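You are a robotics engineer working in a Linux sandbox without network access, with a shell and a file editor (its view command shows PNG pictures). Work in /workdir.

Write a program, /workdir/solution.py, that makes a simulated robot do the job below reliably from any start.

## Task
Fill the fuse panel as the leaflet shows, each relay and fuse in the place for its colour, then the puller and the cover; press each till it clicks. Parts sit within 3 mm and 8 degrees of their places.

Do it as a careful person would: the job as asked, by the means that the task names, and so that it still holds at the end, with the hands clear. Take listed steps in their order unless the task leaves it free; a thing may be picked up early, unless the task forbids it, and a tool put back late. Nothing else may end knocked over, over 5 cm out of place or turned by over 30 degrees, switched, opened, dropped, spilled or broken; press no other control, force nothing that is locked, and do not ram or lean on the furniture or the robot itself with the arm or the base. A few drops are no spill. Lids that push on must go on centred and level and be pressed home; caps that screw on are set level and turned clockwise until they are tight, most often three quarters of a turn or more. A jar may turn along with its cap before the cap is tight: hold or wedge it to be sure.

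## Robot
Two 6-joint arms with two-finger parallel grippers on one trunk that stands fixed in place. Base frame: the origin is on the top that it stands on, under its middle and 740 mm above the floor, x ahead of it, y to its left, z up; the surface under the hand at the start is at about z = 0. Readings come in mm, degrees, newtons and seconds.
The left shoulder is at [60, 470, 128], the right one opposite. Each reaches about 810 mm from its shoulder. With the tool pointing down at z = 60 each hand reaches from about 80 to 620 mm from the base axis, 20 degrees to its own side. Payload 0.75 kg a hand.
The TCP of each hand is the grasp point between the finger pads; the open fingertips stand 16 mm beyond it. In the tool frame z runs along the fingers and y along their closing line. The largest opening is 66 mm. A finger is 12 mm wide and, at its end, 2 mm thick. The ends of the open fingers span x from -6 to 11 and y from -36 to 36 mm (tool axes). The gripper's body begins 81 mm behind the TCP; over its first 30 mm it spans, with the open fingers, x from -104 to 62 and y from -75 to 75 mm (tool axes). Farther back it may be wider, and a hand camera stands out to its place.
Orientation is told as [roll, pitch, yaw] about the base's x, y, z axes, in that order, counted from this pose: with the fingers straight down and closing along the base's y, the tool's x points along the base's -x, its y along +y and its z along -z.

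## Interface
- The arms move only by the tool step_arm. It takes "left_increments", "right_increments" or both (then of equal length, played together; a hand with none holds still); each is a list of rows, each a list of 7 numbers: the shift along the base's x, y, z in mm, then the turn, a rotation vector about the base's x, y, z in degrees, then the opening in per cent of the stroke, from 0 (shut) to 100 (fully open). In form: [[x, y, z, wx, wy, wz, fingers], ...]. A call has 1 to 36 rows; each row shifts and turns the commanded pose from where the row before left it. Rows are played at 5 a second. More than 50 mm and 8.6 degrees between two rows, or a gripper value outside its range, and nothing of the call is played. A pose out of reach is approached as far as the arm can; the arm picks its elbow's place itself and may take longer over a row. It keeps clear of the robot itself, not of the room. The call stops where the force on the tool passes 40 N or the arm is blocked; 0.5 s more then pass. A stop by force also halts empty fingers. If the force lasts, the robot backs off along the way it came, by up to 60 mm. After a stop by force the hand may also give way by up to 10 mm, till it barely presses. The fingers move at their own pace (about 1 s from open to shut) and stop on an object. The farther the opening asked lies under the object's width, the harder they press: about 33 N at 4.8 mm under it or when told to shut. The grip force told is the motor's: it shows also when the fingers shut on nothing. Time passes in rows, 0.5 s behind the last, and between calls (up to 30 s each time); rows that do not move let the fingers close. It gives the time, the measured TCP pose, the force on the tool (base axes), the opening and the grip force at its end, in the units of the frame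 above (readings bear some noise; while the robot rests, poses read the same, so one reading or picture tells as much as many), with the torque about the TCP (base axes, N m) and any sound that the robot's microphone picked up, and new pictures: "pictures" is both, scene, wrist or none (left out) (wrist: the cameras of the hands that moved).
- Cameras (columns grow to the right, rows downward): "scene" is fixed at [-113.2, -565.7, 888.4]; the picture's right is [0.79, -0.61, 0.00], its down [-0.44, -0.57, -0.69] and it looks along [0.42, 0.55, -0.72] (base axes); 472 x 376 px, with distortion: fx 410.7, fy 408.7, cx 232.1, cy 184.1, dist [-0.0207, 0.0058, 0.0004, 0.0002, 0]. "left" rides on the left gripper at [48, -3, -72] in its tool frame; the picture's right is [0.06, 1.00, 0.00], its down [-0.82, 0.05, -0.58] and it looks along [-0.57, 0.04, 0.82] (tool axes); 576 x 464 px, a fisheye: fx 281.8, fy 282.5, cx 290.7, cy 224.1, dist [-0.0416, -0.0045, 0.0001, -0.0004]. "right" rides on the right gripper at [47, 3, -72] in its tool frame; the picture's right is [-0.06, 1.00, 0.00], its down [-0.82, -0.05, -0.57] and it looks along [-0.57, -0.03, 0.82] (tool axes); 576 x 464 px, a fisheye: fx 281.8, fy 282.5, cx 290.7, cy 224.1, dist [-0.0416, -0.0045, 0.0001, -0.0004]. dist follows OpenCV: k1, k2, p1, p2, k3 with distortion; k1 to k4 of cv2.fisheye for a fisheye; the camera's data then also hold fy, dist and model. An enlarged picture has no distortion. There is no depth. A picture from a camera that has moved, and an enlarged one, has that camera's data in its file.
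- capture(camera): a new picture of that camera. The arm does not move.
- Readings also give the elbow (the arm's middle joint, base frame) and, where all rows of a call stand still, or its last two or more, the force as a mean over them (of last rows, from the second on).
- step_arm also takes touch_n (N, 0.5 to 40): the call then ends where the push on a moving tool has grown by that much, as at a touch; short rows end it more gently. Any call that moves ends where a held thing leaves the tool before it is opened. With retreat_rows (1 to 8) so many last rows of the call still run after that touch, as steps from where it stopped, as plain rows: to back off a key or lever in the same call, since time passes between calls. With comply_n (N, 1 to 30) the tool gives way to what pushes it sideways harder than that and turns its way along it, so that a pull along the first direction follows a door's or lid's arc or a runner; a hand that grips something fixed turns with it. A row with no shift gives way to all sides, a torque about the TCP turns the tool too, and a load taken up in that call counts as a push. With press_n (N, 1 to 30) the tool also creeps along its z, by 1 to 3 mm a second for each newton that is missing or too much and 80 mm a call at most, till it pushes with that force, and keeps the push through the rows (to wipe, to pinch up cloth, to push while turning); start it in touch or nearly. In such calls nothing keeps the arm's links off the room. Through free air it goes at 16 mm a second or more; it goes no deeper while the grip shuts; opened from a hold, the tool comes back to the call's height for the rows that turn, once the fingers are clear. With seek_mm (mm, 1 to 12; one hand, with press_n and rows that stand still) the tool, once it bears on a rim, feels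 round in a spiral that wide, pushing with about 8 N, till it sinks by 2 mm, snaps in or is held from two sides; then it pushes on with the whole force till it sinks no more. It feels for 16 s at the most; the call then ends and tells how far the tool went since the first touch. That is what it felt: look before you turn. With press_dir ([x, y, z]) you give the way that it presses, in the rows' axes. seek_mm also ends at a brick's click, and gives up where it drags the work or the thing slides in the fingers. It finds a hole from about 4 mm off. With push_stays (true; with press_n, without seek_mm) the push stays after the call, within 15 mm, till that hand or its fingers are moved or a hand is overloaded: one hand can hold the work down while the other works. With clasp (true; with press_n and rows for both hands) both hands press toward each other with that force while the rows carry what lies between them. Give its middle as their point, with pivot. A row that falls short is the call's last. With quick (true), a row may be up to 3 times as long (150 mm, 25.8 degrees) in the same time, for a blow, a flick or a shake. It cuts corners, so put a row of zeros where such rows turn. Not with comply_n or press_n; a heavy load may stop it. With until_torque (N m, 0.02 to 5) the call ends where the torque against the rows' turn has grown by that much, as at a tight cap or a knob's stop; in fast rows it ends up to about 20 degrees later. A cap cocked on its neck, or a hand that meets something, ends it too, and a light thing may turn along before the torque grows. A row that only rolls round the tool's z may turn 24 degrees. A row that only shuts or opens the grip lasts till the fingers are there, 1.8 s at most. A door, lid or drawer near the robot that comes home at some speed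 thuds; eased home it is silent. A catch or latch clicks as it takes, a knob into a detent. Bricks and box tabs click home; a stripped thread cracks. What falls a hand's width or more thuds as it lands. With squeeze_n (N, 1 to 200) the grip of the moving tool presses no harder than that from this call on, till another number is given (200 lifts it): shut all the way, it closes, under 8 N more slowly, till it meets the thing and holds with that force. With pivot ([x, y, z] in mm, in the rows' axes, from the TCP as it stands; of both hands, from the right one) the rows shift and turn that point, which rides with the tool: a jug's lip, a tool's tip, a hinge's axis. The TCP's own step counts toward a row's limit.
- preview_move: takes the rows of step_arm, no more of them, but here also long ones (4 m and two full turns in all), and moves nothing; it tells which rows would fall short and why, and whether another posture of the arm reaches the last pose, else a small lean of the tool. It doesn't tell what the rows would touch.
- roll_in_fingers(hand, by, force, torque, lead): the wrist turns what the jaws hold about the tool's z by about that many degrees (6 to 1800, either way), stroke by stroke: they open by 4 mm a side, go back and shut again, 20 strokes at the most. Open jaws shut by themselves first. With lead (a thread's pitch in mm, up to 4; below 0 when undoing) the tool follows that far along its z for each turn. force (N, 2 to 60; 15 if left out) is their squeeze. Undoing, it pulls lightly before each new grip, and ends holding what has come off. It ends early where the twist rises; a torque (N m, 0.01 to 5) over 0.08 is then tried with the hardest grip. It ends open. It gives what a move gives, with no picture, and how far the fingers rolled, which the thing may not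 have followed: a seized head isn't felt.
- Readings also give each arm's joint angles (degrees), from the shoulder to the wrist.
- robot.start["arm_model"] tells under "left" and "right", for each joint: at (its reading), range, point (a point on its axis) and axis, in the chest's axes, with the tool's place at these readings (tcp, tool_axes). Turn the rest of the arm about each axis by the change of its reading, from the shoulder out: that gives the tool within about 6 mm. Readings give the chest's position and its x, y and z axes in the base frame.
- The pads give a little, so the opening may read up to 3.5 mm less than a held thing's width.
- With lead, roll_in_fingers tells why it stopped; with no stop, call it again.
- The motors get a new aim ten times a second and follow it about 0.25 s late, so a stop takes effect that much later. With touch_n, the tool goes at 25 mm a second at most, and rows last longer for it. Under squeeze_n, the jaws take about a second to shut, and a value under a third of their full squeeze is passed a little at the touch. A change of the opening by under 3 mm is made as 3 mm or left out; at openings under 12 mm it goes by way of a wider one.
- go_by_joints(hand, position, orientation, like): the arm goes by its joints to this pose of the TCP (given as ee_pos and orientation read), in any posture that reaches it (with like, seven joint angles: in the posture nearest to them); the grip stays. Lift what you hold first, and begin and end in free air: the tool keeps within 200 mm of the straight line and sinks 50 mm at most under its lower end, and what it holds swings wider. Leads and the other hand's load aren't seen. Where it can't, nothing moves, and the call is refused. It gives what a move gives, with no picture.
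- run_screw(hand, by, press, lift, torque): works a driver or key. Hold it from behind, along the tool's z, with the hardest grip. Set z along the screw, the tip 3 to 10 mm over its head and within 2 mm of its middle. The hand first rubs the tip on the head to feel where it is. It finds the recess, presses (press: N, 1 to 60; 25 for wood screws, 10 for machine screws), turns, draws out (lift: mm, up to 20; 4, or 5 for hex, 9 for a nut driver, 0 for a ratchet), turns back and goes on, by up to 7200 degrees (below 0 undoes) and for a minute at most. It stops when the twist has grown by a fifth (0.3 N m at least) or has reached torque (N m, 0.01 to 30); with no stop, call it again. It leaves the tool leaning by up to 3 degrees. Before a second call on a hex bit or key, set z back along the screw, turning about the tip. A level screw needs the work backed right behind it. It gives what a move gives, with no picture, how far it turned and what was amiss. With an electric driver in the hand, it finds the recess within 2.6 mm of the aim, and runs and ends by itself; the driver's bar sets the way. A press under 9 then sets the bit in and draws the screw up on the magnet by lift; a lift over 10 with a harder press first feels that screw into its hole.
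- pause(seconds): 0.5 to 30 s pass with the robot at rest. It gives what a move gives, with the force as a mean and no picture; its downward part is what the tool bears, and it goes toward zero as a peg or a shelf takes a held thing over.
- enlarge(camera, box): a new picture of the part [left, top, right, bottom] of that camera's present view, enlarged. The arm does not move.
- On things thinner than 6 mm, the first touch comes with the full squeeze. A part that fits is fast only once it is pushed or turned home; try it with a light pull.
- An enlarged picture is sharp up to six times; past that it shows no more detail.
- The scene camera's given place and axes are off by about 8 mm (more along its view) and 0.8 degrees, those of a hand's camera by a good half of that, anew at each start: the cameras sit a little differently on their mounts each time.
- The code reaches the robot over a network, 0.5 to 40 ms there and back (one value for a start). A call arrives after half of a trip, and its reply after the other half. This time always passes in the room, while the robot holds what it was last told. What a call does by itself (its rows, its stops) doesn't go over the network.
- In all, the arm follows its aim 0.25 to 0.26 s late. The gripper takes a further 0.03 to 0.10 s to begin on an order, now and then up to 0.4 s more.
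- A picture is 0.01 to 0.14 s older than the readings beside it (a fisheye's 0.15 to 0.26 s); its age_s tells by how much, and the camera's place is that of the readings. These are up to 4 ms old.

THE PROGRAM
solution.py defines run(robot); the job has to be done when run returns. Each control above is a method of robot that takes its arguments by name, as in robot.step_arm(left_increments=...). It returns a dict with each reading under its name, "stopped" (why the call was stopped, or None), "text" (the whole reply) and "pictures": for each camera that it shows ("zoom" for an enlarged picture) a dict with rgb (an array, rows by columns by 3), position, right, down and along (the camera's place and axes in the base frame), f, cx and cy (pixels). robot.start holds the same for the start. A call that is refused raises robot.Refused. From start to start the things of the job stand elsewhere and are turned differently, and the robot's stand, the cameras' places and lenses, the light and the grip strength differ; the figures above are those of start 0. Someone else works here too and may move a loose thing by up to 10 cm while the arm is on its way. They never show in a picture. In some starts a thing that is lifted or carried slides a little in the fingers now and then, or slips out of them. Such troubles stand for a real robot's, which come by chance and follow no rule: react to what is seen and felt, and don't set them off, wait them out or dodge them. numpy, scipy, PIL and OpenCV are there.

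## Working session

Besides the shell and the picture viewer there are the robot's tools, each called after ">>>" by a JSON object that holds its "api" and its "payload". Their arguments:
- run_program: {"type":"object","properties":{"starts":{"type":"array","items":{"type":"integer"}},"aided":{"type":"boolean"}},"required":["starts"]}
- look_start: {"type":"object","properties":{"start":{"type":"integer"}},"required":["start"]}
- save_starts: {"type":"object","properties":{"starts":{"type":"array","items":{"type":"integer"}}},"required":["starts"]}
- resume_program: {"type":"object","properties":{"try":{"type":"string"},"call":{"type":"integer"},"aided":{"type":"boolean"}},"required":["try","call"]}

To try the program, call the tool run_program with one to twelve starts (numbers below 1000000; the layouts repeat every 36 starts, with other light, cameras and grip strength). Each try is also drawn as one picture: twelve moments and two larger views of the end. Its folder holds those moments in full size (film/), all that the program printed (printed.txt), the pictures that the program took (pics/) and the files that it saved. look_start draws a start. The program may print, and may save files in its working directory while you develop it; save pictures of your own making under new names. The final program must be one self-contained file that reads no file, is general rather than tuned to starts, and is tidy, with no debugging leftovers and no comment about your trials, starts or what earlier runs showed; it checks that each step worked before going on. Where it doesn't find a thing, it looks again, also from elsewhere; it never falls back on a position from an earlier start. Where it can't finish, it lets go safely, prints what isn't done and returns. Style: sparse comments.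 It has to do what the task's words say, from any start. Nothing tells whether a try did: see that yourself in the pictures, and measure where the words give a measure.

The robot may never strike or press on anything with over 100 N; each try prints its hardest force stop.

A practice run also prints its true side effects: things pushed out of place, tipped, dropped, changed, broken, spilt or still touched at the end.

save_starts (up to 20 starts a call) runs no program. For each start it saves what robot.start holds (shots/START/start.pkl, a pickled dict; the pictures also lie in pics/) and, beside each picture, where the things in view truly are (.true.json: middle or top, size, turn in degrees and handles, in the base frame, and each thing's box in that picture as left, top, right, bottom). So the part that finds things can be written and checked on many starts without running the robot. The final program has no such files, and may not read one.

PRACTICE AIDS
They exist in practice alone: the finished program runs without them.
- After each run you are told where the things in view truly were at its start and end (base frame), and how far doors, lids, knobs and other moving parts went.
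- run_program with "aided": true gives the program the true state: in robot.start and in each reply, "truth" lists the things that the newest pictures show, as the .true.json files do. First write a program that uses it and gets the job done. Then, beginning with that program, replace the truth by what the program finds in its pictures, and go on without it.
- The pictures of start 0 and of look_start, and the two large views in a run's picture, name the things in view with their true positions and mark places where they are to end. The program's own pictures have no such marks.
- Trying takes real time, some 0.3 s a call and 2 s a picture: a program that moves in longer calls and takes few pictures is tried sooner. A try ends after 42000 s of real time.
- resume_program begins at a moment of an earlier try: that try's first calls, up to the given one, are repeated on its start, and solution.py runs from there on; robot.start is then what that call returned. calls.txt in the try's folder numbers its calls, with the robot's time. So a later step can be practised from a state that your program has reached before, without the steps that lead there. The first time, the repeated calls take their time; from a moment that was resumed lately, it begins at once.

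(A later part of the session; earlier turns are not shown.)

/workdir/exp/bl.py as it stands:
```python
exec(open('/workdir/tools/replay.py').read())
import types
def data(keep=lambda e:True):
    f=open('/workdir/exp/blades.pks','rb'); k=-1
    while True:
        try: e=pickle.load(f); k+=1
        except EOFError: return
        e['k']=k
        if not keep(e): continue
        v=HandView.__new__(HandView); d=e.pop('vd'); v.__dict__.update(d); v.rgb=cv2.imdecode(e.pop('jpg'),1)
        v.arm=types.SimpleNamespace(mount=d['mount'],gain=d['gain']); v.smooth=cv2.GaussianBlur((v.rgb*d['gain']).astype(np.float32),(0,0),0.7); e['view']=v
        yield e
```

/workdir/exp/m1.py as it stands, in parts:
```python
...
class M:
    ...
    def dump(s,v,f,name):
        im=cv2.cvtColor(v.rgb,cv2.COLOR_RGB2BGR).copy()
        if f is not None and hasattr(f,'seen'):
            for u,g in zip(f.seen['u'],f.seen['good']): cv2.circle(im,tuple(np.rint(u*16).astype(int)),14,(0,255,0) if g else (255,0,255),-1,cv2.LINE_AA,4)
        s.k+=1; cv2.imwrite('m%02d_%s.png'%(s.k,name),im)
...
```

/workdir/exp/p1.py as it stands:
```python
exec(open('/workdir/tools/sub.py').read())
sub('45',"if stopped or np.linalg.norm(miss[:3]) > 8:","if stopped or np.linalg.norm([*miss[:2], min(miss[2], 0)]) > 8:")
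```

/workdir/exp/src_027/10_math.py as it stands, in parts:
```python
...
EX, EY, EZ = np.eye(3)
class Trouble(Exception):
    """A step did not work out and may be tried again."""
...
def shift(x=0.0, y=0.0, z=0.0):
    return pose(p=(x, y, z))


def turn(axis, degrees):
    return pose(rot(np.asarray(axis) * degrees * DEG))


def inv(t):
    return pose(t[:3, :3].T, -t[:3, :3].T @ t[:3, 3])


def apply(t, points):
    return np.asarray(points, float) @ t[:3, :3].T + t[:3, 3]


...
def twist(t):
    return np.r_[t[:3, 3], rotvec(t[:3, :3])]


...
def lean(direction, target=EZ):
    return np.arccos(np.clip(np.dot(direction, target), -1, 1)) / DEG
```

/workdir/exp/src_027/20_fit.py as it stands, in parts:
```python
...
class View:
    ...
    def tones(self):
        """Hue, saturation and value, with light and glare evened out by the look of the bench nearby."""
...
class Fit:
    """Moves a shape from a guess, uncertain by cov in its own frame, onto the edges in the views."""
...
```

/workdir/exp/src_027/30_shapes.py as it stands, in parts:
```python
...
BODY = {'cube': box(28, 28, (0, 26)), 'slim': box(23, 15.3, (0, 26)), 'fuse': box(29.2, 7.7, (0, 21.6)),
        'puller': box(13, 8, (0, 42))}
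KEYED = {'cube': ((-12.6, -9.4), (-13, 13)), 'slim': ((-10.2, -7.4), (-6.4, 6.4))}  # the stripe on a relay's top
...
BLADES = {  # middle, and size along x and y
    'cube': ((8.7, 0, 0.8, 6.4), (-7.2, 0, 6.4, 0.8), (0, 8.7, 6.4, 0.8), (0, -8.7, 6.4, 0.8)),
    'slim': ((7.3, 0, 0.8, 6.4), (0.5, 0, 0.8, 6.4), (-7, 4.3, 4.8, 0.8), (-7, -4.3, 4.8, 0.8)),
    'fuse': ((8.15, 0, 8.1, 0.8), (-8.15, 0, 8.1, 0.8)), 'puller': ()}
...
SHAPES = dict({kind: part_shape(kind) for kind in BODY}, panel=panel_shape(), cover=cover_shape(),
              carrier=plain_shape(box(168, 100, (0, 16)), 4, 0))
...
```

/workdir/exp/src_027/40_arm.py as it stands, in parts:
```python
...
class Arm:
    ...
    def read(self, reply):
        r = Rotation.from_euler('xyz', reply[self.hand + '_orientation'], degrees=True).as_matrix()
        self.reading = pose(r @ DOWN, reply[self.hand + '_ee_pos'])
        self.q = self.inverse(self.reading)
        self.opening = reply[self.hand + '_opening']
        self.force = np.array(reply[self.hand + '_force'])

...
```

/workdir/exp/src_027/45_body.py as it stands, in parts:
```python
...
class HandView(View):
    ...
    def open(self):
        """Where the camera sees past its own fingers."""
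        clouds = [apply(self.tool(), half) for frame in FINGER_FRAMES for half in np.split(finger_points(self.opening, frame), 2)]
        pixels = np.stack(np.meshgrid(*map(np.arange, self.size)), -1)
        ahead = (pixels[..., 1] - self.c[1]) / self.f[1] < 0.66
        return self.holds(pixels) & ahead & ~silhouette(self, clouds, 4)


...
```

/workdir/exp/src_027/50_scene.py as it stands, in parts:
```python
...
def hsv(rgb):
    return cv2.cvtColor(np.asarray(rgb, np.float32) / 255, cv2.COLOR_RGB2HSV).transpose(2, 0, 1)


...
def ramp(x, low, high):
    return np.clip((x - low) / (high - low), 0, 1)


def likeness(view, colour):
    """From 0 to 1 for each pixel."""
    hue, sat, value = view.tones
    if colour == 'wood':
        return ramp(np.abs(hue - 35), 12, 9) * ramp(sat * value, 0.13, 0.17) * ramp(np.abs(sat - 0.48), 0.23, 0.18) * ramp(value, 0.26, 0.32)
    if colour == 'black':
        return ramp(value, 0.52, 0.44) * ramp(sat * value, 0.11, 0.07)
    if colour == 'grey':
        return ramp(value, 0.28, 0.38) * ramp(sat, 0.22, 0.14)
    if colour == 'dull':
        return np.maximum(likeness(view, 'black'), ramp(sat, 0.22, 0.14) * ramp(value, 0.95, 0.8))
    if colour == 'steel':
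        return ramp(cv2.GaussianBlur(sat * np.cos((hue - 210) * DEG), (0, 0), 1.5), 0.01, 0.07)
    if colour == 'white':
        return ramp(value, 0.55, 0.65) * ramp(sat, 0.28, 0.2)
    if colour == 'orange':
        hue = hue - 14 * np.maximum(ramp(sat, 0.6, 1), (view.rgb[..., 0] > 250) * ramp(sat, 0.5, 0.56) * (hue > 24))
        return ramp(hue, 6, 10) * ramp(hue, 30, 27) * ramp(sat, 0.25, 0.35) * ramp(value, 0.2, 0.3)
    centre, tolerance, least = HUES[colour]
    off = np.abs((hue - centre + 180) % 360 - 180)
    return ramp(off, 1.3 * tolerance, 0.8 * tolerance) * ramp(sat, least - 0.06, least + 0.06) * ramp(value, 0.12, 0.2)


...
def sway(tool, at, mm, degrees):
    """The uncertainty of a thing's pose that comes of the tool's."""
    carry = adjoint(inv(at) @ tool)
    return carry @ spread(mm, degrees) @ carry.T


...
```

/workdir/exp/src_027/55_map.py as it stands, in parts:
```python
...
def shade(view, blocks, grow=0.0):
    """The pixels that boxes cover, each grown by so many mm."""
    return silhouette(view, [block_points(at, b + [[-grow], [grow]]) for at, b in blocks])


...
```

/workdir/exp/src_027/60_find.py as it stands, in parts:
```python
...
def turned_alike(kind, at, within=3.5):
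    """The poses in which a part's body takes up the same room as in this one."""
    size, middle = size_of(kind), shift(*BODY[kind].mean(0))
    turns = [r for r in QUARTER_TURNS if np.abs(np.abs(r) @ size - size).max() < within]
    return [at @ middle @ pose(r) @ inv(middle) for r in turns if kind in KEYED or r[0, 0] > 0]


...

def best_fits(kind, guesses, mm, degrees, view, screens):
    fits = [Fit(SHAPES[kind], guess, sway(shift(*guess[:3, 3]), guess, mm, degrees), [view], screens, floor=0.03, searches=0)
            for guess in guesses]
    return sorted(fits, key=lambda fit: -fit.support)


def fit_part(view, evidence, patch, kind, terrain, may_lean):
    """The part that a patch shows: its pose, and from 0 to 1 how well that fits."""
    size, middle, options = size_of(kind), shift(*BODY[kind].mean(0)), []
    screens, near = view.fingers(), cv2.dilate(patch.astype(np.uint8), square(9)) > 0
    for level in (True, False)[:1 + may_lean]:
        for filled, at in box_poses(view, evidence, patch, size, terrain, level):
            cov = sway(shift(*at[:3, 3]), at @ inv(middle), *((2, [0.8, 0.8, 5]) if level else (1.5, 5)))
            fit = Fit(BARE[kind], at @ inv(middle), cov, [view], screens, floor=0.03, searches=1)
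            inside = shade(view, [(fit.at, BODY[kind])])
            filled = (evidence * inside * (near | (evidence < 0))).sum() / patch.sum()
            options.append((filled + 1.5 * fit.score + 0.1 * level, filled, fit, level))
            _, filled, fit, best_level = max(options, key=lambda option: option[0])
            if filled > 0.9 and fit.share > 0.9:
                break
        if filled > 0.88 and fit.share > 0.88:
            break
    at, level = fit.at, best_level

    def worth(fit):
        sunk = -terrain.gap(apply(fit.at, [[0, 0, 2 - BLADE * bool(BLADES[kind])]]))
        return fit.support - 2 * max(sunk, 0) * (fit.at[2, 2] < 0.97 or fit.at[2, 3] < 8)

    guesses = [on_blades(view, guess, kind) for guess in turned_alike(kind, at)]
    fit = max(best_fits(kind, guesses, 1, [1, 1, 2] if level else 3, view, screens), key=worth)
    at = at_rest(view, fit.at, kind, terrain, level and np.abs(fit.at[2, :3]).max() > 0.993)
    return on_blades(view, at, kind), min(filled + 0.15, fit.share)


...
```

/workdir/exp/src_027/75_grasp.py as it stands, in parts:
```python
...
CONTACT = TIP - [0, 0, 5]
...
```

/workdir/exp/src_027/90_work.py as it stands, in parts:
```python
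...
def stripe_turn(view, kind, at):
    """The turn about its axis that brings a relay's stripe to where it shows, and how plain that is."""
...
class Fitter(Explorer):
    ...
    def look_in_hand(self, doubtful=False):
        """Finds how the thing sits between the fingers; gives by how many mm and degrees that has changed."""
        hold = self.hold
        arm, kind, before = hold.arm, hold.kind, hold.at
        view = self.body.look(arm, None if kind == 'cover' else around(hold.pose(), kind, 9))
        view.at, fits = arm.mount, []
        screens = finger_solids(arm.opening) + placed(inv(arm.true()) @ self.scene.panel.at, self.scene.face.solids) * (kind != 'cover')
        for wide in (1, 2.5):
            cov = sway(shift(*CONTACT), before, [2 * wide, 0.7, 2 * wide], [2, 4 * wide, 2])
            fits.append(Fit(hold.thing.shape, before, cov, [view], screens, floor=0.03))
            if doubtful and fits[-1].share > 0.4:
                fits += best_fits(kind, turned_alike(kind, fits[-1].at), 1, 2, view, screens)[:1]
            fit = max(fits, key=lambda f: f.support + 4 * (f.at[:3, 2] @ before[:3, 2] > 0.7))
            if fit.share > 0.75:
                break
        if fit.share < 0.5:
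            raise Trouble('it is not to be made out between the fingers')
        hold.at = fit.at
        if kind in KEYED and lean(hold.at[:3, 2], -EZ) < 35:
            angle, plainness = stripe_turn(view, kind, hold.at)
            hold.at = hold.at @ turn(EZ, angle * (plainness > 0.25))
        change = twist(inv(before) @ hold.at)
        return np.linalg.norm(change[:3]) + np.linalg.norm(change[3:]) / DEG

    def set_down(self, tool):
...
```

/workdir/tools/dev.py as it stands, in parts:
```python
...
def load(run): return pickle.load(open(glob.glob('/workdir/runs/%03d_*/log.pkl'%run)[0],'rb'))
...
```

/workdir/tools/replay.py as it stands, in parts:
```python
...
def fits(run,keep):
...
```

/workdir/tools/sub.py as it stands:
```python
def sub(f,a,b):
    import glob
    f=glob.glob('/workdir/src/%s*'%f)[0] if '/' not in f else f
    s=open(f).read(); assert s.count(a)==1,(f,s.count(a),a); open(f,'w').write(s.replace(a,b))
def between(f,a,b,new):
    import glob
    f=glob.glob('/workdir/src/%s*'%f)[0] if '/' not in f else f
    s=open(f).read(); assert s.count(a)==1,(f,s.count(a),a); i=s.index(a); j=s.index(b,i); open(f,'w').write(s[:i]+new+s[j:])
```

View /workdir/v/a.jpg

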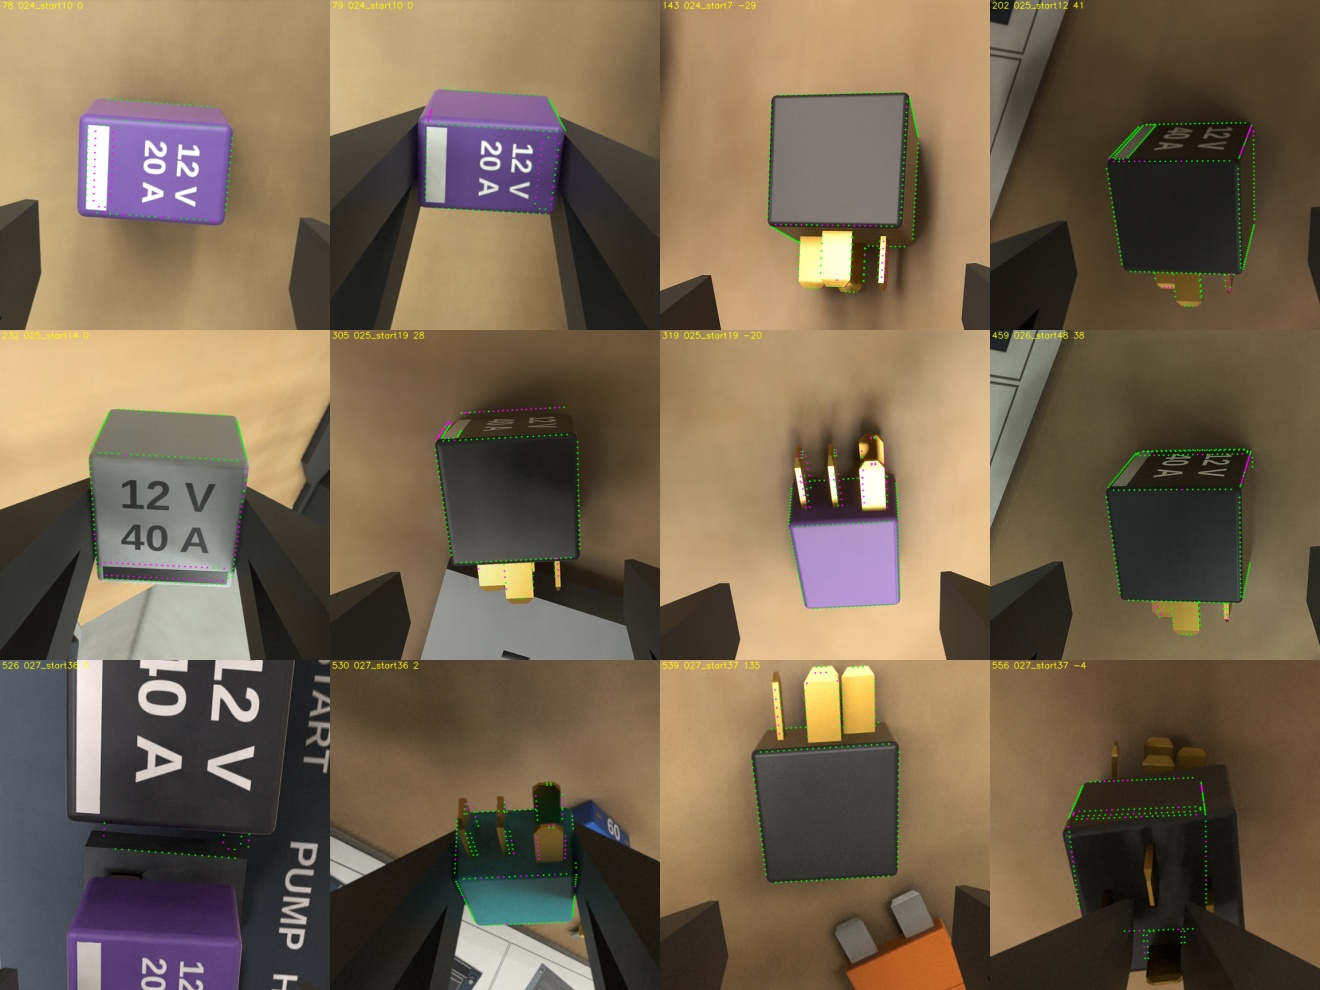

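```bash
cd /workdir; cat src/70_plan* src/75_grasp*
```

```text
# ---------------------------------------------------------------- planning

SIGHT = unit([-np.tan(8 * DEG), 0, 1])  # in the tool's axes: the middle of what the fingers leave in view


def upright(x, y, z, heading=0, slant=0):
    """The tool pointing down, or slanted towards its heading."""
    return pose(about(2, heading * DEG) @ about(1, -slant * DEG) @ DOWN, (x, y, z))


def vantage(arm, target, distance, relief, unlike=()):
    """A pose for a close look at a point, unlike the lines of sight used before, and its cost."""
    headings, slants = np.array(list(itertools.product(range(-180, 180, 15), (0, 10, 20, 30, 40)))).T
    tools = np.tile(np.eye(4), (len(slants), 1, 1))
    tools[:, :3, :3] = about(2, headings * DEG) @ about(1, -slants * DEG) @ DOWN
    tools[:, :3, 3] = target - tools[:, :3, :3] @ (arm.mount[:3, 3] + distance * SIGHT)
    sights = tools[:, :3, :3] @ SIGHT
    ray = target + [0, 0, 3] - sights[:, None] * np.arange(25, 100, 4)[:, None]
    cost = slants / 10 + np.abs(headings) / 60 + 3 * (relief.gap(ray, 8) < 0)
    cost += np.maximum(6 - arm.room(tools), 0) * 4 + 50 * (relief.gap(carried(tools, hand_points(FULL_OPENING)), 12) < 10)
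    for sight in unlike:
        cost += 12 * ramp(lean(sights, sight), 25, 10)
    return tools[cost.argmin()], cost.min()


def route(arm, tool, relief, points):
    """A joint path to a pose that keeps the points, which ride with the tool, above all things."""
    goal, here, options = arm.solve(tool), arm.true(), []
    least = min(arm.room_at(goal), arm.room_at(arm.q), 2) - 2
    for floor in (0, 70, 110, 140, 180, 220)[2 * (np.linalg.norm((tool - here)[:2, 3]) > 70):]:
        up, over = (raised(arm, t, floor) for t in (here, tool))
        for middle in (arm.swing(over, up), arm.line(arm.true(over), 26, up)):
            if np.abs(np.diff([up, *middle], axis=0)).max() > 15 * DEG:
                continue
            rise = arm.line(arm.true(up)) if np.abs(up - arm.q).max() > 0.1 * DEG else np.zeros((0, 6))
            sink = arm.line(tool, 20, over) if np.abs(over - goal).max() > 0.1 * DEG else np.zeros((0, 6))
            tools = arm.true(np.array([up, *middle]))
            away = np.minimum(*(np.linalg.norm(tools[:, :2, 3] - t[:2, 3], axis=1) for t in (here, tool)))
            clouds = carried(tools, points)
            spare = np.where(away > 25, relief.gap(clouds, 14) - 22, relief.gap(clouds, 5) - 6).min()
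            spare = min(spare, 10 * (arm.room_at(middle).min() - least))
            options.append((spare, np.concatenate([rise, middle, sink])))
            if spare >= 0:
                return options[-1][1]
    return max(options, key=lambda option: option[0])[1] if options else arm.swing(goal)


def raised(arm, tool, floor):
    """Joint angles for the pose lifted towards a height, as far as the arm has room."""
    lifts = np.linspace(0, max(0, floor - tool[2, 3]), 12)
    q = arm.solve([shift(z=z) @ tool for z in lifts])
    room = arm.room_at(q)
    return q[np.cumprod(room >= min(room[0], 0)).sum() - 1]


# ---------------------------------------------------------------- grasps

TIP = np.array([3.1, 0, 16])  # between the fingertips, in the tool's axes
CONTACT = TIP - [0, 0, 5]
PAD = np.array([TIP + [x, 0, -z] for x in (-4, 0, 4) for z in np.arange(0.5, 10)])
TIP_POINTS = FINGER_POINTS[FINGER_POINTS[:, 2] > -32]
DEPTH = {'cube': 11, 'slim': 10, 'fuse': 12, 'puller': 18, 'cover': 14}  # of a grip from the top
SYMMETRIES = {kind: (0,) if kind in KEYED else (0, 180) for kind in HEIGHT}
HOVER = 50


def poses(r, p):
    out = np.zeros(np.broadcast_shapes(r.shape[:-2], p.shape[:-1]) + (4, 4))
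    out[..., :3, :3], out[..., :3, 3], out[..., 3, 3] = r, p, 1
    return out


def gripped_box(kind, axis):
    return HANDLE if kind == 'cover' else BODY[kind] - [[0, 0, BLADE * (axis == 2)], [0, 0, 0]]


class Hold:
    """A thing between an arm's fingers; at is its pose in the tool's frame."""

    def __init__(self, arm, thing, at):
        self.arm, self.thing, self.kind, self.at, self.origin = arm, thing, thing.kind, at, None

    def axis(self):
        return np.abs(self.at[1, :3]).argmax()

    def width(self):
        return np.ptp(gripped_box(self.kind, self.axis())[:, self.axis()])

    def points(self):
        return np.concatenate([block_points(self.at, b) for b in self.thing.shape.boxes])

    def pose(self):
        return self.arm.true() @ self.at

    def release(self):
        """The opening that just lets go."""
        return max(self.width() + 4, 13)


def grips(thing):
    """Tool poses in the thing's frame that come from above: closing axis, square pose, skewed pose, cost."""
    kind, top = thing.kind, HEIGHT[thing.kind]
    middles = [(axis, [0, 0, z], cost + 1.5 * axis * (kind == 'puller')) for axis in ((0,) if kind == 'cover' else (0, 1))
               for z, cost in ((top - DEPTH[kind] + 5, 0.3), (top / 2, 0.2), (6.5, 0))[:1 if kind == 'cover' else 3]]
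    if BLADES.get(kind):
        middles += [(2, [x, 0, (top - BLADE) / 2], 3) for x in ((-8.15, 8.15) if kind == 'fuse' else (0,))]
    skews = [(0, 0)] + [(yaw, roll) for yaw in (0, -15, 15) for roll in (0, -10, 10, -20, 20) if (yaw or roll) and kind in BODY]
    for (axis, middle, cost), angle, flip in itertools.product(middles, range(0, 360, 10), (1, -1)):
        y = flip * np.eye(3)[axis]
        z = about(axis, angle * DEG) @ np.eye(3)[axis - 1]
        square_on = np.c_[np.cross(y, z), y, z]
        for yaw, roll in skews if thing.at[2, :3] @ z < -0.45 else ():
            r = square_on @ about(2, yaw * DEG) @ about(0, roll * DEG)
            tilt = lean(thing.at[:3, :3] @ r[:, 2], -EZ)
            if tilt < 52:
                yield (axis, *(pose(m, middle - m @ CONTACT) for m in (square_on, r)),
                       cost + 0.03 * tilt + 0.08 * abs(yaw) + 0.1 * abs(roll))


def contact_share(kind, axis, grip):
    """How much of the worse pad meets its face."""
    b, shares = gripped_box(kind, axis), []
    pad, way = carried(grip, PAD), grip[:, None, :3, 1]
    for face in b[:, axis]:
        met = pad + way * ((face - pad[..., axis]) / way[..., axis])[..., None]
        shares.append(((met > b[0] - 0.01) & (met < b[1] + 0.01)).all(-1).mean(-1))
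    return np.minimum(*shares)


def free_grasps(thing, relief):
    """For each grip, the best depth and opening among the things around: square pose, skewed pose, opening, cost."""
    axis, square_on, skewed, cost = map(np.array, zip(*grips(thing)))
    way = np.abs(skewed[:, :3, 1])
    along = way[np.arange(len(way)), axis]
    width = np.array([np.ptp(gripped_box(thing.kind, k)[:, k]) for k in range(3)])[axis] / along + 14 * np.sqrt(1 - along.clip(0, 1) ** 2)
    best = [np.zeros(len(axis)), width, np.full(len(axis), np.inf)]
    for margin, penalty in ((5, 0), (3, 0.5), (2, 1.5), (1, 3)):
        tools, back = thing.at @ skewed, np.zeros(len(axis))
        apart_by = tools[:, None, :3, 1] * (width / 2 + margin)[:, None, None]
        points = np.concatenate([carried(tools, TIP_POINTS * [1, s, 1]) + s * apart_by for s in (1, -1)], 1)
        for _ in range(3):
            short = 0.7 - relief.gap(points - back[:, None, None] * tools[:, None, :3, 2], min(margin, 4))
            back += np.clip(short, 0, 20) / -tools[:, 2, 2]
        grip, share = skewed @ poses(np.eye(3), -back[:, None] * EZ), np.zeros(len(axis))
        for k in set(axis):
            share[axis == k] = contact_share(thing.kind, k, grip[axis == k])
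        total = np.where((short < 0.2) & (share > 0.15), cost + penalty + 5 * ramp(share, 0.6, 0.15), np.inf)
        best = np.where(total < best[2], [back, width + 2 * margin, total], best)
    back = poses(np.eye(3), -best[0][:, None] * EZ)
    return square_on @ back, skewed @ back, best[1], best[2]


def tightness(room):
    return np.where(room > 1, 3 * ramp(room, 9, 1), np.inf)


def seating(hold, seat, relief):
    """How an arm can put what it holds into its seat: cost, and the hold the right way round."""
    options = []
    for angle in SYMMETRIES[hold.kind]:
        at = hold.at @ turn(EZ, angle)
        tool = seat @ inv(at)
        room = min(hold.arm.room(tool), hold.arm.room(shift(z=40) @ tool) + 2)
        held, opened = (relief.gap(apply(tool, finger_points(opening))) for opening in (hold.width(), hold.release()))
        tilt, depth = lean(tool[:3, 2], -EZ), HEIGHT[hold.kind] - apply(inv(at), TIP)[2]
        cost = tightness(room) + 0.05 * tilt + 0.003 * lean(tool[:3, 0], -EX) + 0.6 * max(-1 - opened, 0)
        cost += 0.15 * max(abs(depth - DEPTH[hold.kind]) - 3, 0)
        free = held > -2.5 and relief.gap(apply(tool, PALM_POINTS), 6) > 4
        options.append((cost if free and tilt < 32 and hold.axis() < 2 and depth > 4 else np.inf, at))
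    return min(options, key=lambda option: option[0])


def hands_gap(relative, openings):
    """The room between two hands, the second standing at this pose in the frame of the first."""
    gaps = []
    for at, mine, theirs in ((relative, *openings), (inv(relative), *openings[::-1])):
        points = apply(at, hand_points(theirs))
        gaps += [(points @ planes[:, :3].T + planes[:, 3]).max(1).min()
                 for planes in finger_solids(mine) + [box_planes(b + [[-3], [3]]) for b in PALM]]
    return min(gaps)


MEETINGS = np.array(list(itertools.product((170, 210, 260, 320), (-40, 0, 40), (120, 170), (-20, 0, 20), (-30, -15, 0, 15, 30),
                                           range(-180, 180, 15))), float)  # x, y, z, yaw, roll, pitch


def meeting(hold, taker, seat, relief):
    """Where the other hand can take a part over by its top: cost, the part's pose, and that hand's hold."""
    giver, give, best = hold.arm, inv(hold.at), (np.inf, None, None)
    for x in (EX, -EX) if hold.axis() == 0 else (EY, -EY) if hold.axis() == 1 else ():
        r = axes(-EZ, x)
        take = pose(r, [0, 0, HEIGHT[hold.kind] - DEPTH[hold.kind]] - r @ TIP)
        taken = Hold(taker, hold.thing, inv(take))
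        after = seating(taken, seat, relief)[0]
        if after == np.inf or min(hands_gap(hold.at @ take @ shift(z=-back), (hold.width(), taken.width() + 10)) for back in (0, 15, 30)) < 1:
            continue
        left, right = (give[:3, 2], take[:3, 2])[::1 if giver.hand == 'left' else -1]
        frame = axes(right - left, left + right + 1e-3 * give[:3, 1])
        yaw, roll, pitch = MEETINGS[:, 3:].T * DEG
        places = poses(about(2, yaw) @ about(0, roll) @ about(1, pitch) @ axes(EY, -EZ) @ frame.T, MEETINGS[:, :3])
        room = np.min([arm.room(places @ grip @ shift(z=-back)) + back / 25
                       for arm, grip in ((giver, give), (taker, take)) for back in (0, 70)], 0)
        cost = after + tightness(room - 1) + np.abs(MEETINGS - [190, 0, 120, 0, 0, 0]) @ [0.006, 0.003, 0.004, 0.005, 0.005, 0.006]
        for k in np.argsort(cost)[:20]:
            points = np.concatenate([apply(places[k] @ grip, hand_points(50)) for grip in (give, take)])
            if cost[k] < best[0] and relief.gap(points, 12) > 25:
                best = cost[k], places[k], taken
    return best


def setting_down(hold, nexts, relief):
    """A free place to put a part for one of these arms to take it again: cost and the tool's pose."""
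    size = size_of(hold.kind)
    cells = grid(0)[::4, ::4].reshape(-1, 3)
    cells = cells[(cells[:, 0] > 110) & (cells[:, 0] < 480) & (np.abs(cells[:, 1]) < 340)]
    room = np.max([np.min([arm.room(poses(DOWN, cells + [0, 0, z])) for z in (15, 70)], 0) for arm in nexts], 0)
    price = tightness(room - 4) + np.linalg.norm(cells - [190, 0, 0], axis=1) / 200
    price += sum(cost * (relief.under(cells, margin) > 0) for margin, cost in ((26, 1e3), (34, 2), (42, 1), (52, 0.4)))
    cells, price = cells[np.argsort(price)[:40]], np.sort(price)[:40]
    rests = [r for r in QUARTER_TURNS if (r[0, 2] > 0 or r[0, 0] > 0 and r[2, 2]) and r[2] @ hold.at[2, :3] < -0.5]
    r = (about(2, np.arange(0, 360, 15) * DEG)[:, None] @ rests).reshape(-1, 3, 3)
    heights = np.abs(r[:, 2]) @ size / 2 + BLADE * bool(BLADES[hold.kind]) * (r[:, 2, 2] > 0.5)
    unsteady = 3 * ((heights > size.min() / 2 + 1.5) | (np.abs(r[:, 2, 2]) > 0.5))
    tools = poses(r, heights[:, None] * EZ) @ shift(*-BODY[hold.kind].mean(0)) @ inv(hold.at)
    drop = np.maximum(0.7 - carried(tools, hand_points(hold.width() + 8))[..., 2].min(1), 0)
    tilt = lean(tools[:, :3, 2], -EZ)
    tools = poses(np.eye(3), cells[:, None] + drop[:, None] * EZ) @ tools
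    room = np.minimum(hold.arm.room(tools), hold.arm.room(shift(z=HOVER) @ tools))
    cost = price[:, None] + tightness(room) + np.where(drop < 14, 0.02 * tilt + 0.2 * drop + unsteady, np.inf)
    tools, cost = tools[cost < 100], cost[cost < 100]
    for batch in np.array_split(np.argsort(cost), len(cost) // 50 + 1):
        for k in batch[relief.gap(carried(tools[batch], PALM_POINTS), 8) > 6]:
            return cost[k], tools[k]
    return np.inf, None


def next_step(hold, other, seat, relief):
    """The best thing to do with what a hand holds: cost, name of the step, its plan. Without a seat, it is put aside."""
    arms, steps = (hold.arm, other), []
    if seat is not None:
        cost, at = seating(hold, seat, relief)
        steps.append((cost, 'seat', at))
    if seat is not None and hold.kind in BODY and steps[0][0] > 1:
        cost, *plan = meeting(hold, other, seat, relief)
        steps.append((cost + 1, 'hand over', plan))
    if hold.kind in BODY and min([step[0] for step in steps], default=np.inf) > 5.5:
        givers = [arm for arm, inserter in zip(arms, arms[::-1])
                  if seat is None or inserter.room(upright(*seat[:3, 3] + [0, 0, 60])) > 2]
        cost, tool = setting_down(hold, givers or arms, relief)
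        steps.append((cost + 5.5 * (seat is not None), 'set down', tool))
    return min(steps, key=lambda step: step[0])


def best_grasp(thing, arms, seat, relief, shunned=()):
    """The best way to take a thing for what is to come: the hold, the tool's pose in the thing's frame, the opening."""
    square_on, skewed, openings, cost = free_grasps(thing, relief)
    tools, best, known = thing.at @ skewed, (np.inf, None), {}
    rooms = [np.min([arm.room(t) for t in (tools, tools @ shift(z=-HOVER), shift(z=35) @ tools)], 0) for arm in arms]
    costs = cost + tightness(np.array(rooms))
    for tried in shunned:
        costs += 1.5 * (np.einsum('nij,ij->n', tools[:, :3, :3], tried[:3, :3]) > 2.9)
        costs += 1.5 * (np.abs(tools[:, :3, 1] @ tried[:3, 1]) > 0.85)
    for n, k in zip(*np.unravel_index(np.argsort(costs, None), costs.shape)):
        if costs[n, k] >= best[0] or len(known) > 60:
            break
        way = tools[k] @ np.array([shift(z=-back) for back in (0, 10, 25, HOVER)])
        if relief.gap(carried(way, finger_points(openings[k])), 1).min() < -0.5 or relief.gap(carried(way, PALM_POINTS), 6).min() < 4:
            continue
        hold, key = Hold(arms[n], thing, inv(square_on[k])), (n, *np.rint(square_on[k, :3] * [9, 9, 9, 0.3]).ravel())
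        if key not in known:
            known[key] = next_step(hold, arms[1 - n], seat, relief)[0]
        if costs[n, k] + known[key] < best[0]:
            best = costs[n, k] + known[key], (hold, skewed[k], openings[k])
    return best
```

```bash
cd /workdir; for s in 36 40; do echo "=== $s"; awk '/FAULT/{p=1} /plugged True/{if(p)print; p=0} p' runs/027_start$s/trace.txt | grep -v -e push -e line_up -e ' grip ' -e stripe | cut -c1-170 | head -75; done
```

```text
=== 36
[47]   FAULT meet [210.6  -0.6 117.5]
[51] TROUBLE the black cube slipped out of the right hand
[51]   recover
[54]   examine black?[354, -69, 20]0.95
[56]     fit sight right 1.00 n233 [ 0.9 -0.6 -1.4  0.   0.  -0.1]
[57]     seen black[353, -71, 14]0.90
[57]   pick black[353, -71, 14]0.90 right axis 1 open+10 tilt 0 skew 0
[60]     fit behold right 0.90 n177 [ 0.7  2.1  2.2  0.2  0.5 -0.4]
[66]     fit look_in_hand right 0.92 n197 [ 0.5 -0.2 -2.2 -0.6  1.5 -0.4]
[66]   hand over at [170.   0. 120.]
[68]     fit look_in_hand right 0.92 n196 [ 0.1 -0.1  0.1 -0.7 -0.6  0.5]
[71]     fit hand_over left 0.95 n162 [ 1.1 -3.4 -5.3 -1.3  0.6 -0.4]
[82]     fit look_in_hand left 0.97 n206 [-0.7  0.1  0.7 -0.1  0.1  0.2]
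[82]   plug in left axis 1 depth 11.7 yaw 0
[84]     fit look_in_hand left 0.91 n183 [-0.2 -0.   0.2 -0.2  0.2 -0.2]
[85]     fit sight left 0.94 n449 [-0.   0.1 -0.5 -0.  -0.3 -0. ]
[89]     fit sight left 0.94 n397 [-0.1 -0.3  0.3 -0.   0.  -0. ]
[97]   plugged True
[249]   FAULT above [342.   97.3  71.7]
[253] TROUBLE the purple slim slipped out of the left hand
[253]   recover
[256]   examine purple?[343, 98, 58]0.60
[258]     fit sight left 0.91 n612 [ 0.1 -0.2  0.4 -0.1  0.   0. ]
[259]     seen purple?[353, 96, 40]0.65
[259]   examine purple?[353, 96, 40]0.65
[261]     fit sight left 0.91 n527 [ 0.  -0.6  0.3 -0.3  0.4  0. ]
[262]     seen yellow[485, 227, 4]0.98 teal[448, 75, 8]0.95 blue[453, 131, 4]0.93 purple?[361, 95, 33]0.69 purple?[410, 98, 8]0.56
[262]   examine purple?[410, 98, 8]0.56
[264]     fit sight left 0.73 n145 [ 1.9  0.2 -0.1 -0.1  0.  -0. ]
[265]     seen yellow[485, 227, 4]0.98 teal[448, 75, 8]0.95 purple?[361, 95, 33]0.69 blue[450, 131, 4]1.00
[265]   examine purple?[361, 95, 33]0.69
[267]     fit sight left 0.91 n662 [-0.1 -0.6  0.6 -0.4  0.2  0.1]
[268]     seen yellow[485, 227, 4]0.98 teal[448, 75, 8]0.95 purple?[361, 95, 33]0.35 blue[450, 131, 4]1.00 purple?[347, 116, 36]0.59
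[268]   examine purple?[347, 116, 36]0.59
[270]     fit sight left 0.91 n644 [-0.3 -0.7  0.1 -0.5  0.1  0.3]
[271]     seen yellow[485, 227, 4]0.98 teal[448, 75, 8]0.95 blue[450, 131, 4]1.00 purple?[343, 107, 38]0.71
[271]   pick purple[343, 107, 38]0.71 left axis 0 open+10 tilt 7 skew 0
[274]     fit behold left 0.71 n22 [-0.9 -4.  -0.   2.3 -0.4  0.1]
[280] TROUBLE the fingers missed it
[280]   recover
[282]   examine purple[344, 111, 37]0.71
[284]     fit sight left 0.88 n706 [ 0.4 -0.3  0.3 -0.2 -0.4 -0. ]
[285]     seen yellow[485, 227, 4]0.98 teal[448, 75, 8]0.95 blue[450, 131, 4]1.00 purple?[340, 99, 58]0.68
[285]   pick purple[340, 99, 58]0.68 left axis 1 open+4 tilt 0 skew 0
[287]     fit behold left 0.89 n137 [-1.2  1.7  9.  -1.3  0.6 -1.6]
[293]     fit look_in_hand left 0.87 n125 [-0.  -0.6  0.8 -1.7 -0.1 -0.5]
[293]   plug in left axis 1 depth 6.8 yaw 179
[295]     fit look_in_hand left 0.92 n126 [ 0.6 -0.   1.6  0.  -0.5  0.3]
[296]     fit sight left 0.90 n461 [ 0.  -0.1 -0.1 -0.1 -0.3  0.1]
[302]     fit sight left 0.91 n431 [-0.1 -0.2  0.2  0.  -0.1 -0. ]
[310]   plugged True
[412]   FAULT above [288.2 211.8  73.6]
[416] TROUBLE the orange fuse slipped out of the left hand
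[416]   recover
[419]   examine orange?[136, 241, 5]0.92
[421]     fit sight left 0.87 n441 [-0.6  0.4 -0.1 -0.2 -0.2  0.3]
[422]     seen yellow[203, 130, 4]0.98 red[231, 255, 4]0.96 orange[136, 237, 4]0.89
[422]   pick orange[136, 237, 4]0.89 left axis 0 open+10 tilt 0 skew 0
[425]     fit behold left 0.95 n171 [-0.9  1.4 -1.2  0.5 -0.4 -0. ]
[431]     fit look_in_hand left 0.94 n142 [-0.2 -0.1  0.8 -4.2  0.4 -0.5]
[431]   set down [186.7  30.1  17.4]
[435]   pick orange[194, 30, 5]0.90 left axis 0 open+10 tilt 0 skew 0
[437]     fit behold left 0.97 n171 [-0.   1.8 -0.2  0.5 -0.2  0. ]
[443]     fit look_in_hand left 0.93 n140 [-0.2 -0.9  0.3 -4.3  0.3 -0.5]
[443]   set down [187.3  30.1  17.4]
[447]   pick orange[194, 30, 5]0.90 left axis 0 open+10 tilt 0 skew 0
[449]     fit behold left 0.95 n170 [ 1.   0.6  1.6 -0.1 -0.1 -0.2]
[455]     fit look_in_hand left 0.95 n144 [-0.2 -1.   0.1 -3.9  0.3 -0.4]
[455]   set down [189.4  34.7  17.3]
[459]   pick orange[194, 30, 5]0.90 right axis 0 open+10 tilt 0 skew 0
[463]     fit behold right 0.97 n175 [ 1.9 -0.9 -4.1 -0.4  0.1  0.1]
[469]     fit look_in_hand right 0.95 n145 [ 0.1 -0.9 -0.2 -0.4 -0.7  1.3]
[469]   set down [186.9  30.3  17.2]
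[473]   pick orange[194, 30, 4]0.90 left axis 0 open+10 tilt 0 skew 0
[478]     fit behold left 0.96 n172 [-4.6 -0.3  0.5 -0.2  0.4 -0.2]
=== 40
[64]   FAULT above [339.6 106.4  72.3]
[68] TROUBLE the black cube slipped out of the left hand
[68]   recover
[71]   examine black?[187, 171, 20]0.67
[73]     fit sight left 0.90 n276 [-1.   0.5 -1.  -0.1  0.2 -0.1]
[74]     seen black[187, 166, 14]0.96
[74]   pick black[187, 166, 14]0.96 left axis 0 open+10 tilt 0 skew 0
[76]     fit behold left 0.92 n185 [-0.9  0.3 -0.2 -1.   0.   0. ]
[82]     fit look_in_hand left 0.94 n194 [-0.2 -2.8 -0.6  1.   0.2 -0.3]
[82]   set down [175.4 -66.2  22. ]
[86]   pick black[178, -66, 14]0.90 left axis 0 open+10 tilt 0 skew 0
[88]     fit behold left 0.98 n207 [ 0.5 -3.3  1.1  0.2 -0.  -0.4]
[96]     fit look_in_hand left 0.90 n191 [-0.  -2.  -1.1  0.7  0.2 -0.1]
[96]   set down [175.8 -66.   22.9]
[100]   pick black[178, -66, 14]0.90 left axis 0 open+10 tilt 0 skew 0
[102]     fit behold left 0.98 n206 [ 1.2 -2.5  0.6  0.  -0.1 -0.2]
[108]     fit look_in_hand left 0.78 n153 [-0.2  0.3  2.1 -7.9 -0.  -0.2]
[108]   set down [175.9 -58.5  37.1]
[112]   pick black[178, -66, 25]0.90 right axis 1 open+10 tilt 0 skew 0
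[115]     fit behold right 0.37 n71 [-0.1 -1.2 -1.4  0.  -0.  -1.1]
[115] TROUBLE it does not lie as expected
[115]   recover
[117]   examine black?[178, -66, 25]0.90
[119]     fit sight right 0.92 n386 [-0.9 -1.2 -0.1  0.   0.2  0. ]
[120]     seen black[176, -62, 14]0.97
[120]   pick black[176, -62, 14]0.97 right axis 0 open+10 tilt 0 skew 0
[122]     fit behold right 0.97 n148 [ 0.7 -0.  -0.7 -0.5  0.  -0.1]
[128]     fit look_in_hand right 0.98 n222 [ 0.  -0.   0.7 -0.2  0.5  0.6]
[128]   set down [168.  -68.5  25. ]
[132]   pick black[178, -66, 14]0.90 left axis 0 open+10 tilt 0 skew 0
[136]     fit behold left 0.97 n197 [ 0.2  0.1 -0.9 -0.2 -0.1 -0.2]
[142]     fit look_in_hand left 0.95 n194 [-0.1 -3.9  0.2  0.6  0.2 -0.1]
[142]   set down [174.5 -66.1  20.9]
[146]   pick black[178, -66, 14]0.90 left axis 0 open+10 tilt 0 skew 0
[149]     fit behold left 0.94 n151 [ 0.2 -2.  -0.4  0.1 -0.4 -0.3]
[155]     fit look_in_hand left 0.98 n223 [ 0.1 -1.6  1.1 -0.1 -0.4 -0.8]
[155]   set down [167.7 -68.8  23.4]
[159]   pick black[178, -66, 14]0.90 right axis 0 open+10 tilt 0 skew 0
[163]     fit behold right 0.98 n201 [ 0.5  0.6  1.4  0.1 -0.1  0. ]
[169]     fit look_in_hand right 0.95 n202 [-0.1 -0.6  0.2  0.8  0.4 -0.1]
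[169]   set down [174.5 -66.1  24.2]
[173]   pick black[178, -66, 14]0.90 left axis 0 open+10 tilt 0 skew 0
[177]     fit behold left 0.94 n158 [-0.  -1.2 -1.1  0.2  0.2 -0.5]
[185]     fit look_in_hand left 0.98 n222 [ 0.2 -1.3  0.7 -0.3 -1.  -0.3]
[185]   set down [168.  -68.6  23.7]
[189]   pick black[178, -66, 14]0.90 left axis 0 open+10 tilt 0 skew 0
[192]     fit behold left 0.98 n206 [ 0.7 -1.2  0.5 -0.2  0.1 -0.3]
[200]     fit look_in_hand left 0.96 n200 [-0.1 -0.6 -0.8 -2.6 -0.   0.3]
[200]   set down [174.9 -66.1  24.9]
[204]   pick black[178, -66, 14]0.90 left axis 0 open+10 tilt 0 skew 0
[207]     fit behold left 0.95 n157 [ 1.4 -1.8 -0.7  0.2 -0.4 -0.4]
[213]     fit look_in_hand left 0.98 n226 [ 0.1 -0.8  2.3 -0.  -0.6 -0.6]
[213]   set down [166.5 -69.1  24.2]
[217]   pick black[178, -66, 14]0.90 right axis 0 open+10 tilt 0 skew 0
[221]     fit behold right 0.97 n205 [2.  1.1 0.5 0.1 0.1 0. ]
[227]     fit look_in_hand right 0.96 n198 [-0.1 -1.8  0.7  0.8  0.3 -0. ]
[227]   set down [174.  -66.1  23. ]
[231]   pick black[178, -66, 14]0.90 left axis 0 open+10 tilt 0 skew 0
[234]     fit behold left 0.98 n205 [-0.9 -0.8 -1.6 -0.1 -0.5 -0.3]
[240]     fit look_in_hand left 0.89 n177 [-0.1 -1.2  1.6 -1.2 -0.3  0.3]
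[240]   set down [172.8 -66.1  23.9]
[244]   pick black[178, -66, 14]0.90 left axis 0 open+10 tilt 0 skew 0
[247]     fit behold left 0.92 n152 [ 2.5 -1.7 -0.4  0.4  0.2 -0.7]
[253]     fit look_in_hand left 0.99 n225 [ 0.1 -1.1 -0.2 -0.5 -0.3 -0.5]
[253]   set down [168.8 -68.5  23.9]
[257]   pick black[178, -66, 14]0.90 left axis 0 open+10 tilt 0 skew 0
[260]     fit behold left 0.98 n201 [ 0.4 -1.4  1.5 -0.2  0.1 -0.3]
[266]     fit look_in_hand left 0.95 n198 [-0.  -4.4 -1.3  0.6  0.1 -0.2]
[266]   set down [176.  -66.   20.5]
[271] END real=346
```

```bash
cd /workdir; cat > exp/b7.py <<'E'
exec(open('/workdir/exp/bl.py').read())
def brass(view,t):
    hue,sat,value=t
    return ramp(sat+0.022*(hue-38),0.48,0.6)*ramp(np.abs(hue-41.5),9,7)*ramp(value,0.1,0.16)
R=[]
for e in data(lambda e:e['who']=='behold' or e['first']):
    v=e['view']; kind=e['kind']; glare=0.7*(v.rgb[...,:2].min(-1)>240)
    if kind=='fuse': M=[ramp(v.tones[1],0.25,0.17)*ramp(v.tones[2],0.15,0.25),likeness(v,'grey'),ramp(hsv(v.smooth)[1],0.25,0.17)]
    else: a=brass(v,hsv(v.smooth)); M=[a,np.maximum(a,glare),np.maximum(brass(v,v.tones),glare)]
    F=best_fits(kind,turned_alike(kind,e['at']),1,2,v,e['screens']); S=[]
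    for f in F:
        at=f.at; m=shade(v,[(at,b) for b in SHAPES[kind].boxes[-len(BLADES[kind]):]])&v.open
        if apply(inv(at),v.at[:3,3])[2]>0: m&=~shade(v,[(at,BODY[kind])])
        S.append([f.support,f.at[:3,2]@e['at'][:3,2]>0.7]+[(b[m]-0.3).sum()*(np.linalg.norm((at-v.at)[:3,3])/v.f[0])**2 for b in M])
    R.append((e['k'],e['run'],e['n'],e['who'],e['first'],kind,np.array(S)))
pickle.dump(R,open('exp/b7.pkl','wb'))
E
time python3 exp/b7.py; cat > exp/b8.py <<'E'
import pickle,numpy as np
R0=pickle.load(open('exp/b7.pkl','rb'))
for fuse in (0,1):
  R=[r for r in R0 if (r[5]=='fuse')==fuse and '27_start37' not in r[1] and r[0] not in (202,203,459,460)]
  for c,w in ((2,0),(2,.25),(3,.25),(4,.25)):
    o=[]
    for k,run,n,who,first,kind,S in R:
        s=S[:,0]+w*S[:,c]; ok=S[:,1]>0
        o.append(s[ok].max()-s[~ok].max() if ok.any() else 0)
    o=np.array(o); print(fuse,c,w,len(o),np.percentile(o,[2,5,25,50]).round(1),{R[i][0]:round(float(o[i])) for i in np.argsort(o)[:9]})
E
python3 exp/b8.py
```

```text
0 2 0 286 [-0.7  2.3  6.3 11. ] {601: -14, 79: -3, 305: -3, 388: -1, 526: -1, 377: -1, 530: -1, 529: 0, 324: 1}
0 2 0.25 286 [ 3.8 12.  21.8 40.2] {79: -7, 78: -1, 530: 0, 143: 0, 319: 3, 526: 3, 305: 4, 320: 5, 532: 10}
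0 3 0.25 286 [ 9.  13.5 21.9 40.2] {79: -7, 530: 0, 78: 0, 526: 3, 305: 4, 532: 8, 524: 10, 529: 11, 268: 11}
0 4 0.25 286 [ 9.9 14.2 22.2 40.9] {79: -7, 530: 0, 78: 0, 526: 3, 532: 8, 524: 10, 305: 10, 529: 11, 601: 11}
1 2 0 69 [ 3.6  8.4 16.9 20.4] {457: 1, 480: 3, 455: 4, 479: 7, 456: 10, 276: 10, 651: 12, 165: 12, 278: 12}
1 2 0.25 69 [ 4.6 17.1 42.1 53.8] {457: -1, 455: 3, 330: 8, 480: 15, 652: 20, 403: 28, 506: 29, 113: 30, 276: 32}
1 3 0.25 69 [-5.5  8.3 38.7 52.7] {330: -10, 457: -7, 455: -2, 480: 2, 652: 18, 403: 20, 113: 23, 275: 24, 276: 27}
1 4 0.25 69 [11.6 19.1 42.3 54.1] {457: 11, 455: 11, 330: 12, 480: 16, 652: 23, 403: 25, 113: 28, 506: 30, 276: 34}
real	1m48.866s
user	1m47.593s
sys	0m0.654s
```

```bash
cd /workdir; cat tools/sub.py; grep -h stripe runs/02[456]*/trace.txt | awk '{print $NF}' | sort -n | awk '{a[NR]=$1} END{print NR, a[1],a[2],a[3],a[5],a[8],a[12],a[20],a[int(NR/2)]}'; python3 - <<'E'
exec(open('/workdir/tools/sub.py').read())
sub('50',"""    if colour == 'orange':
""","""    if colour == 'brass':
        like = ramp(sat + 0.022 * (hue - 38), 0.48, 0.6) * ramp(np.abs(hue - 41.5), 9, 7) * ramp(value, 0.1, 0.16)
        return np.maximum(like, 0.7 * (view.rgb[..., :2].min(-1) > 240))
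    if colour == 'orange':
""")
between('60',"def best_fits(","def fit_part(",'''def turned_fits(kind, guesses, mm, degrees, view, screens):
    """A fit from each guess; brass where a relay's blades should show adds to its support."""
    brass = likeness(view, 'brass') - 0.3
    for guess in guesses:
        cov = sway(shift(*guess[:3, 3]), guess, mm, degrees)
        fit = Fit(SHAPES[kind], guess, cov, [view], screens, floor=0.03, searches=0)
        if kind in KEYED:
            eye = apply(inv(fit.at), view.at[:3, 3])
            body, *blades = [(fit.at, b) for b in SHAPES[kind].boxes]
            showing = shade(view, blades) & view.open & ~shade(view, [body] * int(eye[2] > 0))
            fit.support += brass[showing].sum() * (eye @ eye) / view.f.prod() / 4
        yield fit


''')
sub('60',"max(best_fits(","max(turned_fits(")
between('90',"        for wide in (1, 2.5):","        change = twist(","""        for wide in (1, 2.5):
            cov = sway(shift(*CONTACT), before, [2 * wide, 0.7, 2 * wide], [2, 4 * wide, 2])
            fit = Fit(hold.thing.shape, before, cov, [view], screens, floor=0.03)
            striped = kind in KEYED and lean(fit.at[:3, 2], -EZ) < 35
            if fit.share > 0.4 and (doubtful or (striped and stripe_turn(view, kind, fit.at)[1] < 0.25)):
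                fit = max(turned_fits(kind, turned_alike(kind, fit.at), 1, 2, view, screens), key=worth)
            fits.append(fit)
            if fit.share > 0.75:
                break
        fit = max(fits, key=worth)
        if fit.share < 0.5:
            raise Trouble('it is not to be made out between the fingers')
        hold.at = fit.at
        if kind in KEYED and lean(hold.at[:3, 2], -EZ) < 35:
            angle, plainness = stripe_turn(view, kind, hold.at)
            hold.at = hold.at @ turn(EZ, angle * (plainness > 0.25))
""")
sub('90',"""        arm, kind, before = hold.arm, hold.kind, hold.at
""","""        arm, kind, before = hold.arm, hold.kind, hold.at

        def worth(fit):
            return fit.support + 4 * (fit.at[:3, 2] @ before[:3, 2] > 0.7)

""")
E
grep -n "between\|def sub" tools/sub.py; sed -n '/def look_in_hand/,/def set_down/p' src/90_work.py
```

```text
def sub(f,a,b):
    import glob
    f=glob.glob('/workdir/src/%s*'%f)[0] if '/' not in f else f
    s=open(f).read(); assert s.count(a)==1,(f,s.count(a),a); open(f,'w').write(s.replace(a,b))
def between(f,a,b,new):
    import glob
    f=glob.glob('/workdir/src/%s*'%f)[0] if '/' not in f else f
    s=open(f).read(); assert s.count(a)==1,(f,s.count(a),a); i=s.index(a); j=s.index(b,i); open(f,'w').write(s[:i]+new+s[j:])
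183 0.05 0.05 0.06 0.08 0.12 0.42 0.64 1.27
1:def sub(f,a,b):
5:def between(f,a,b,new):
    def look_in_hand(self, doubtful=False):
        """Finds how the thing sits between the fingers; gives by how many mm and degrees that has changed."""
        hold = self.hold
        arm, kind, before = hold.arm, hold.kind, hold.at

        def worth(fit):
            return fit.support + 4 * (fit.at[:3, 2] @ before[:3, 2] > 0.7)

        view = self.body.look(arm, None if kind == 'cover' else around(hold.pose(), kind, 9))
        view.at, fits = arm.mount, []
        screens = finger_solids(arm.opening) + placed(inv(arm.true()) @ self.scene.panel.at, self.scene.face.solids) * (kind != 'cover')
        for wide in (1, 2.5):
            cov = sway(shift(*CONTACT), before, [2 * wide, 0.7, 2 * wide], [2, 4 * wide, 2])
            fit = Fit(hold.thing.shape, before, cov, [view], screens, floor=0.03)
            striped = kind in KEYED and lean(fit.at[:3, 2], -EZ) < 35
            if fit.share > 0.4 and (doubtful or (striped and stripe_turn(view, kind, fit.at)[1] < 0.25)):
                fit = max(turned_fits(kind, turned_alike(kind, fit.at), 1, 2, view, screens), key=worth)
            fits.append(fit)
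            if fit.share > 0.75:
                break
        fit = max(fits, key=worth)
        if fit.share < 0.5:
            raise Trouble('it is not to be made out between the fingers')
        hold.at = fit.at
        if kind in KEYED and lean(hold.at[:3, 2], -EZ) < 35:
            angle, plainness = stripe_turn(view, kind, hold.at)
            hold.at = hold.at @ turn(EZ, angle * (plainness > 0.25))
        change = twist(inv(before) @ hold.at)
        return np.linalg.norm(change[:3]) + np.linalg.norm(change[3:]) / DEG

    def set_down(self, tool):
```

```bash
cd /workdir; grep -H stripe runs/02[4567]*/trace.txt | grep -v 027_start37 | awk '$NF<0.45' | sed 's/runs\///; s/\/trace.txt//' | tr -s ' ' | tr '\n' ';'
```

```text
024_start10:[114] stripe 0 0.43;024_start10:[178] stripe 0 0.05;024_start10:[231] stripe 180 0.12;024_start10:[233] stripe 180 0.06;024_start10:[245] stripe 180 0.08;024_start10:[257] stripe 180 0.07;024_start10:[269] stripe 180 0.10;024_start10:[281] stripe 180 0.20;024_start10:[403] stripe 180 0.10;024_start5:[121] stripe 0 0.31;024_start5:[263] stripe 180 0.05;024_start8:[103] stripe 0 0.42;024_start8:[255] stripe 0 0.38;027_start40:[108] stripe 180 0.02;
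```

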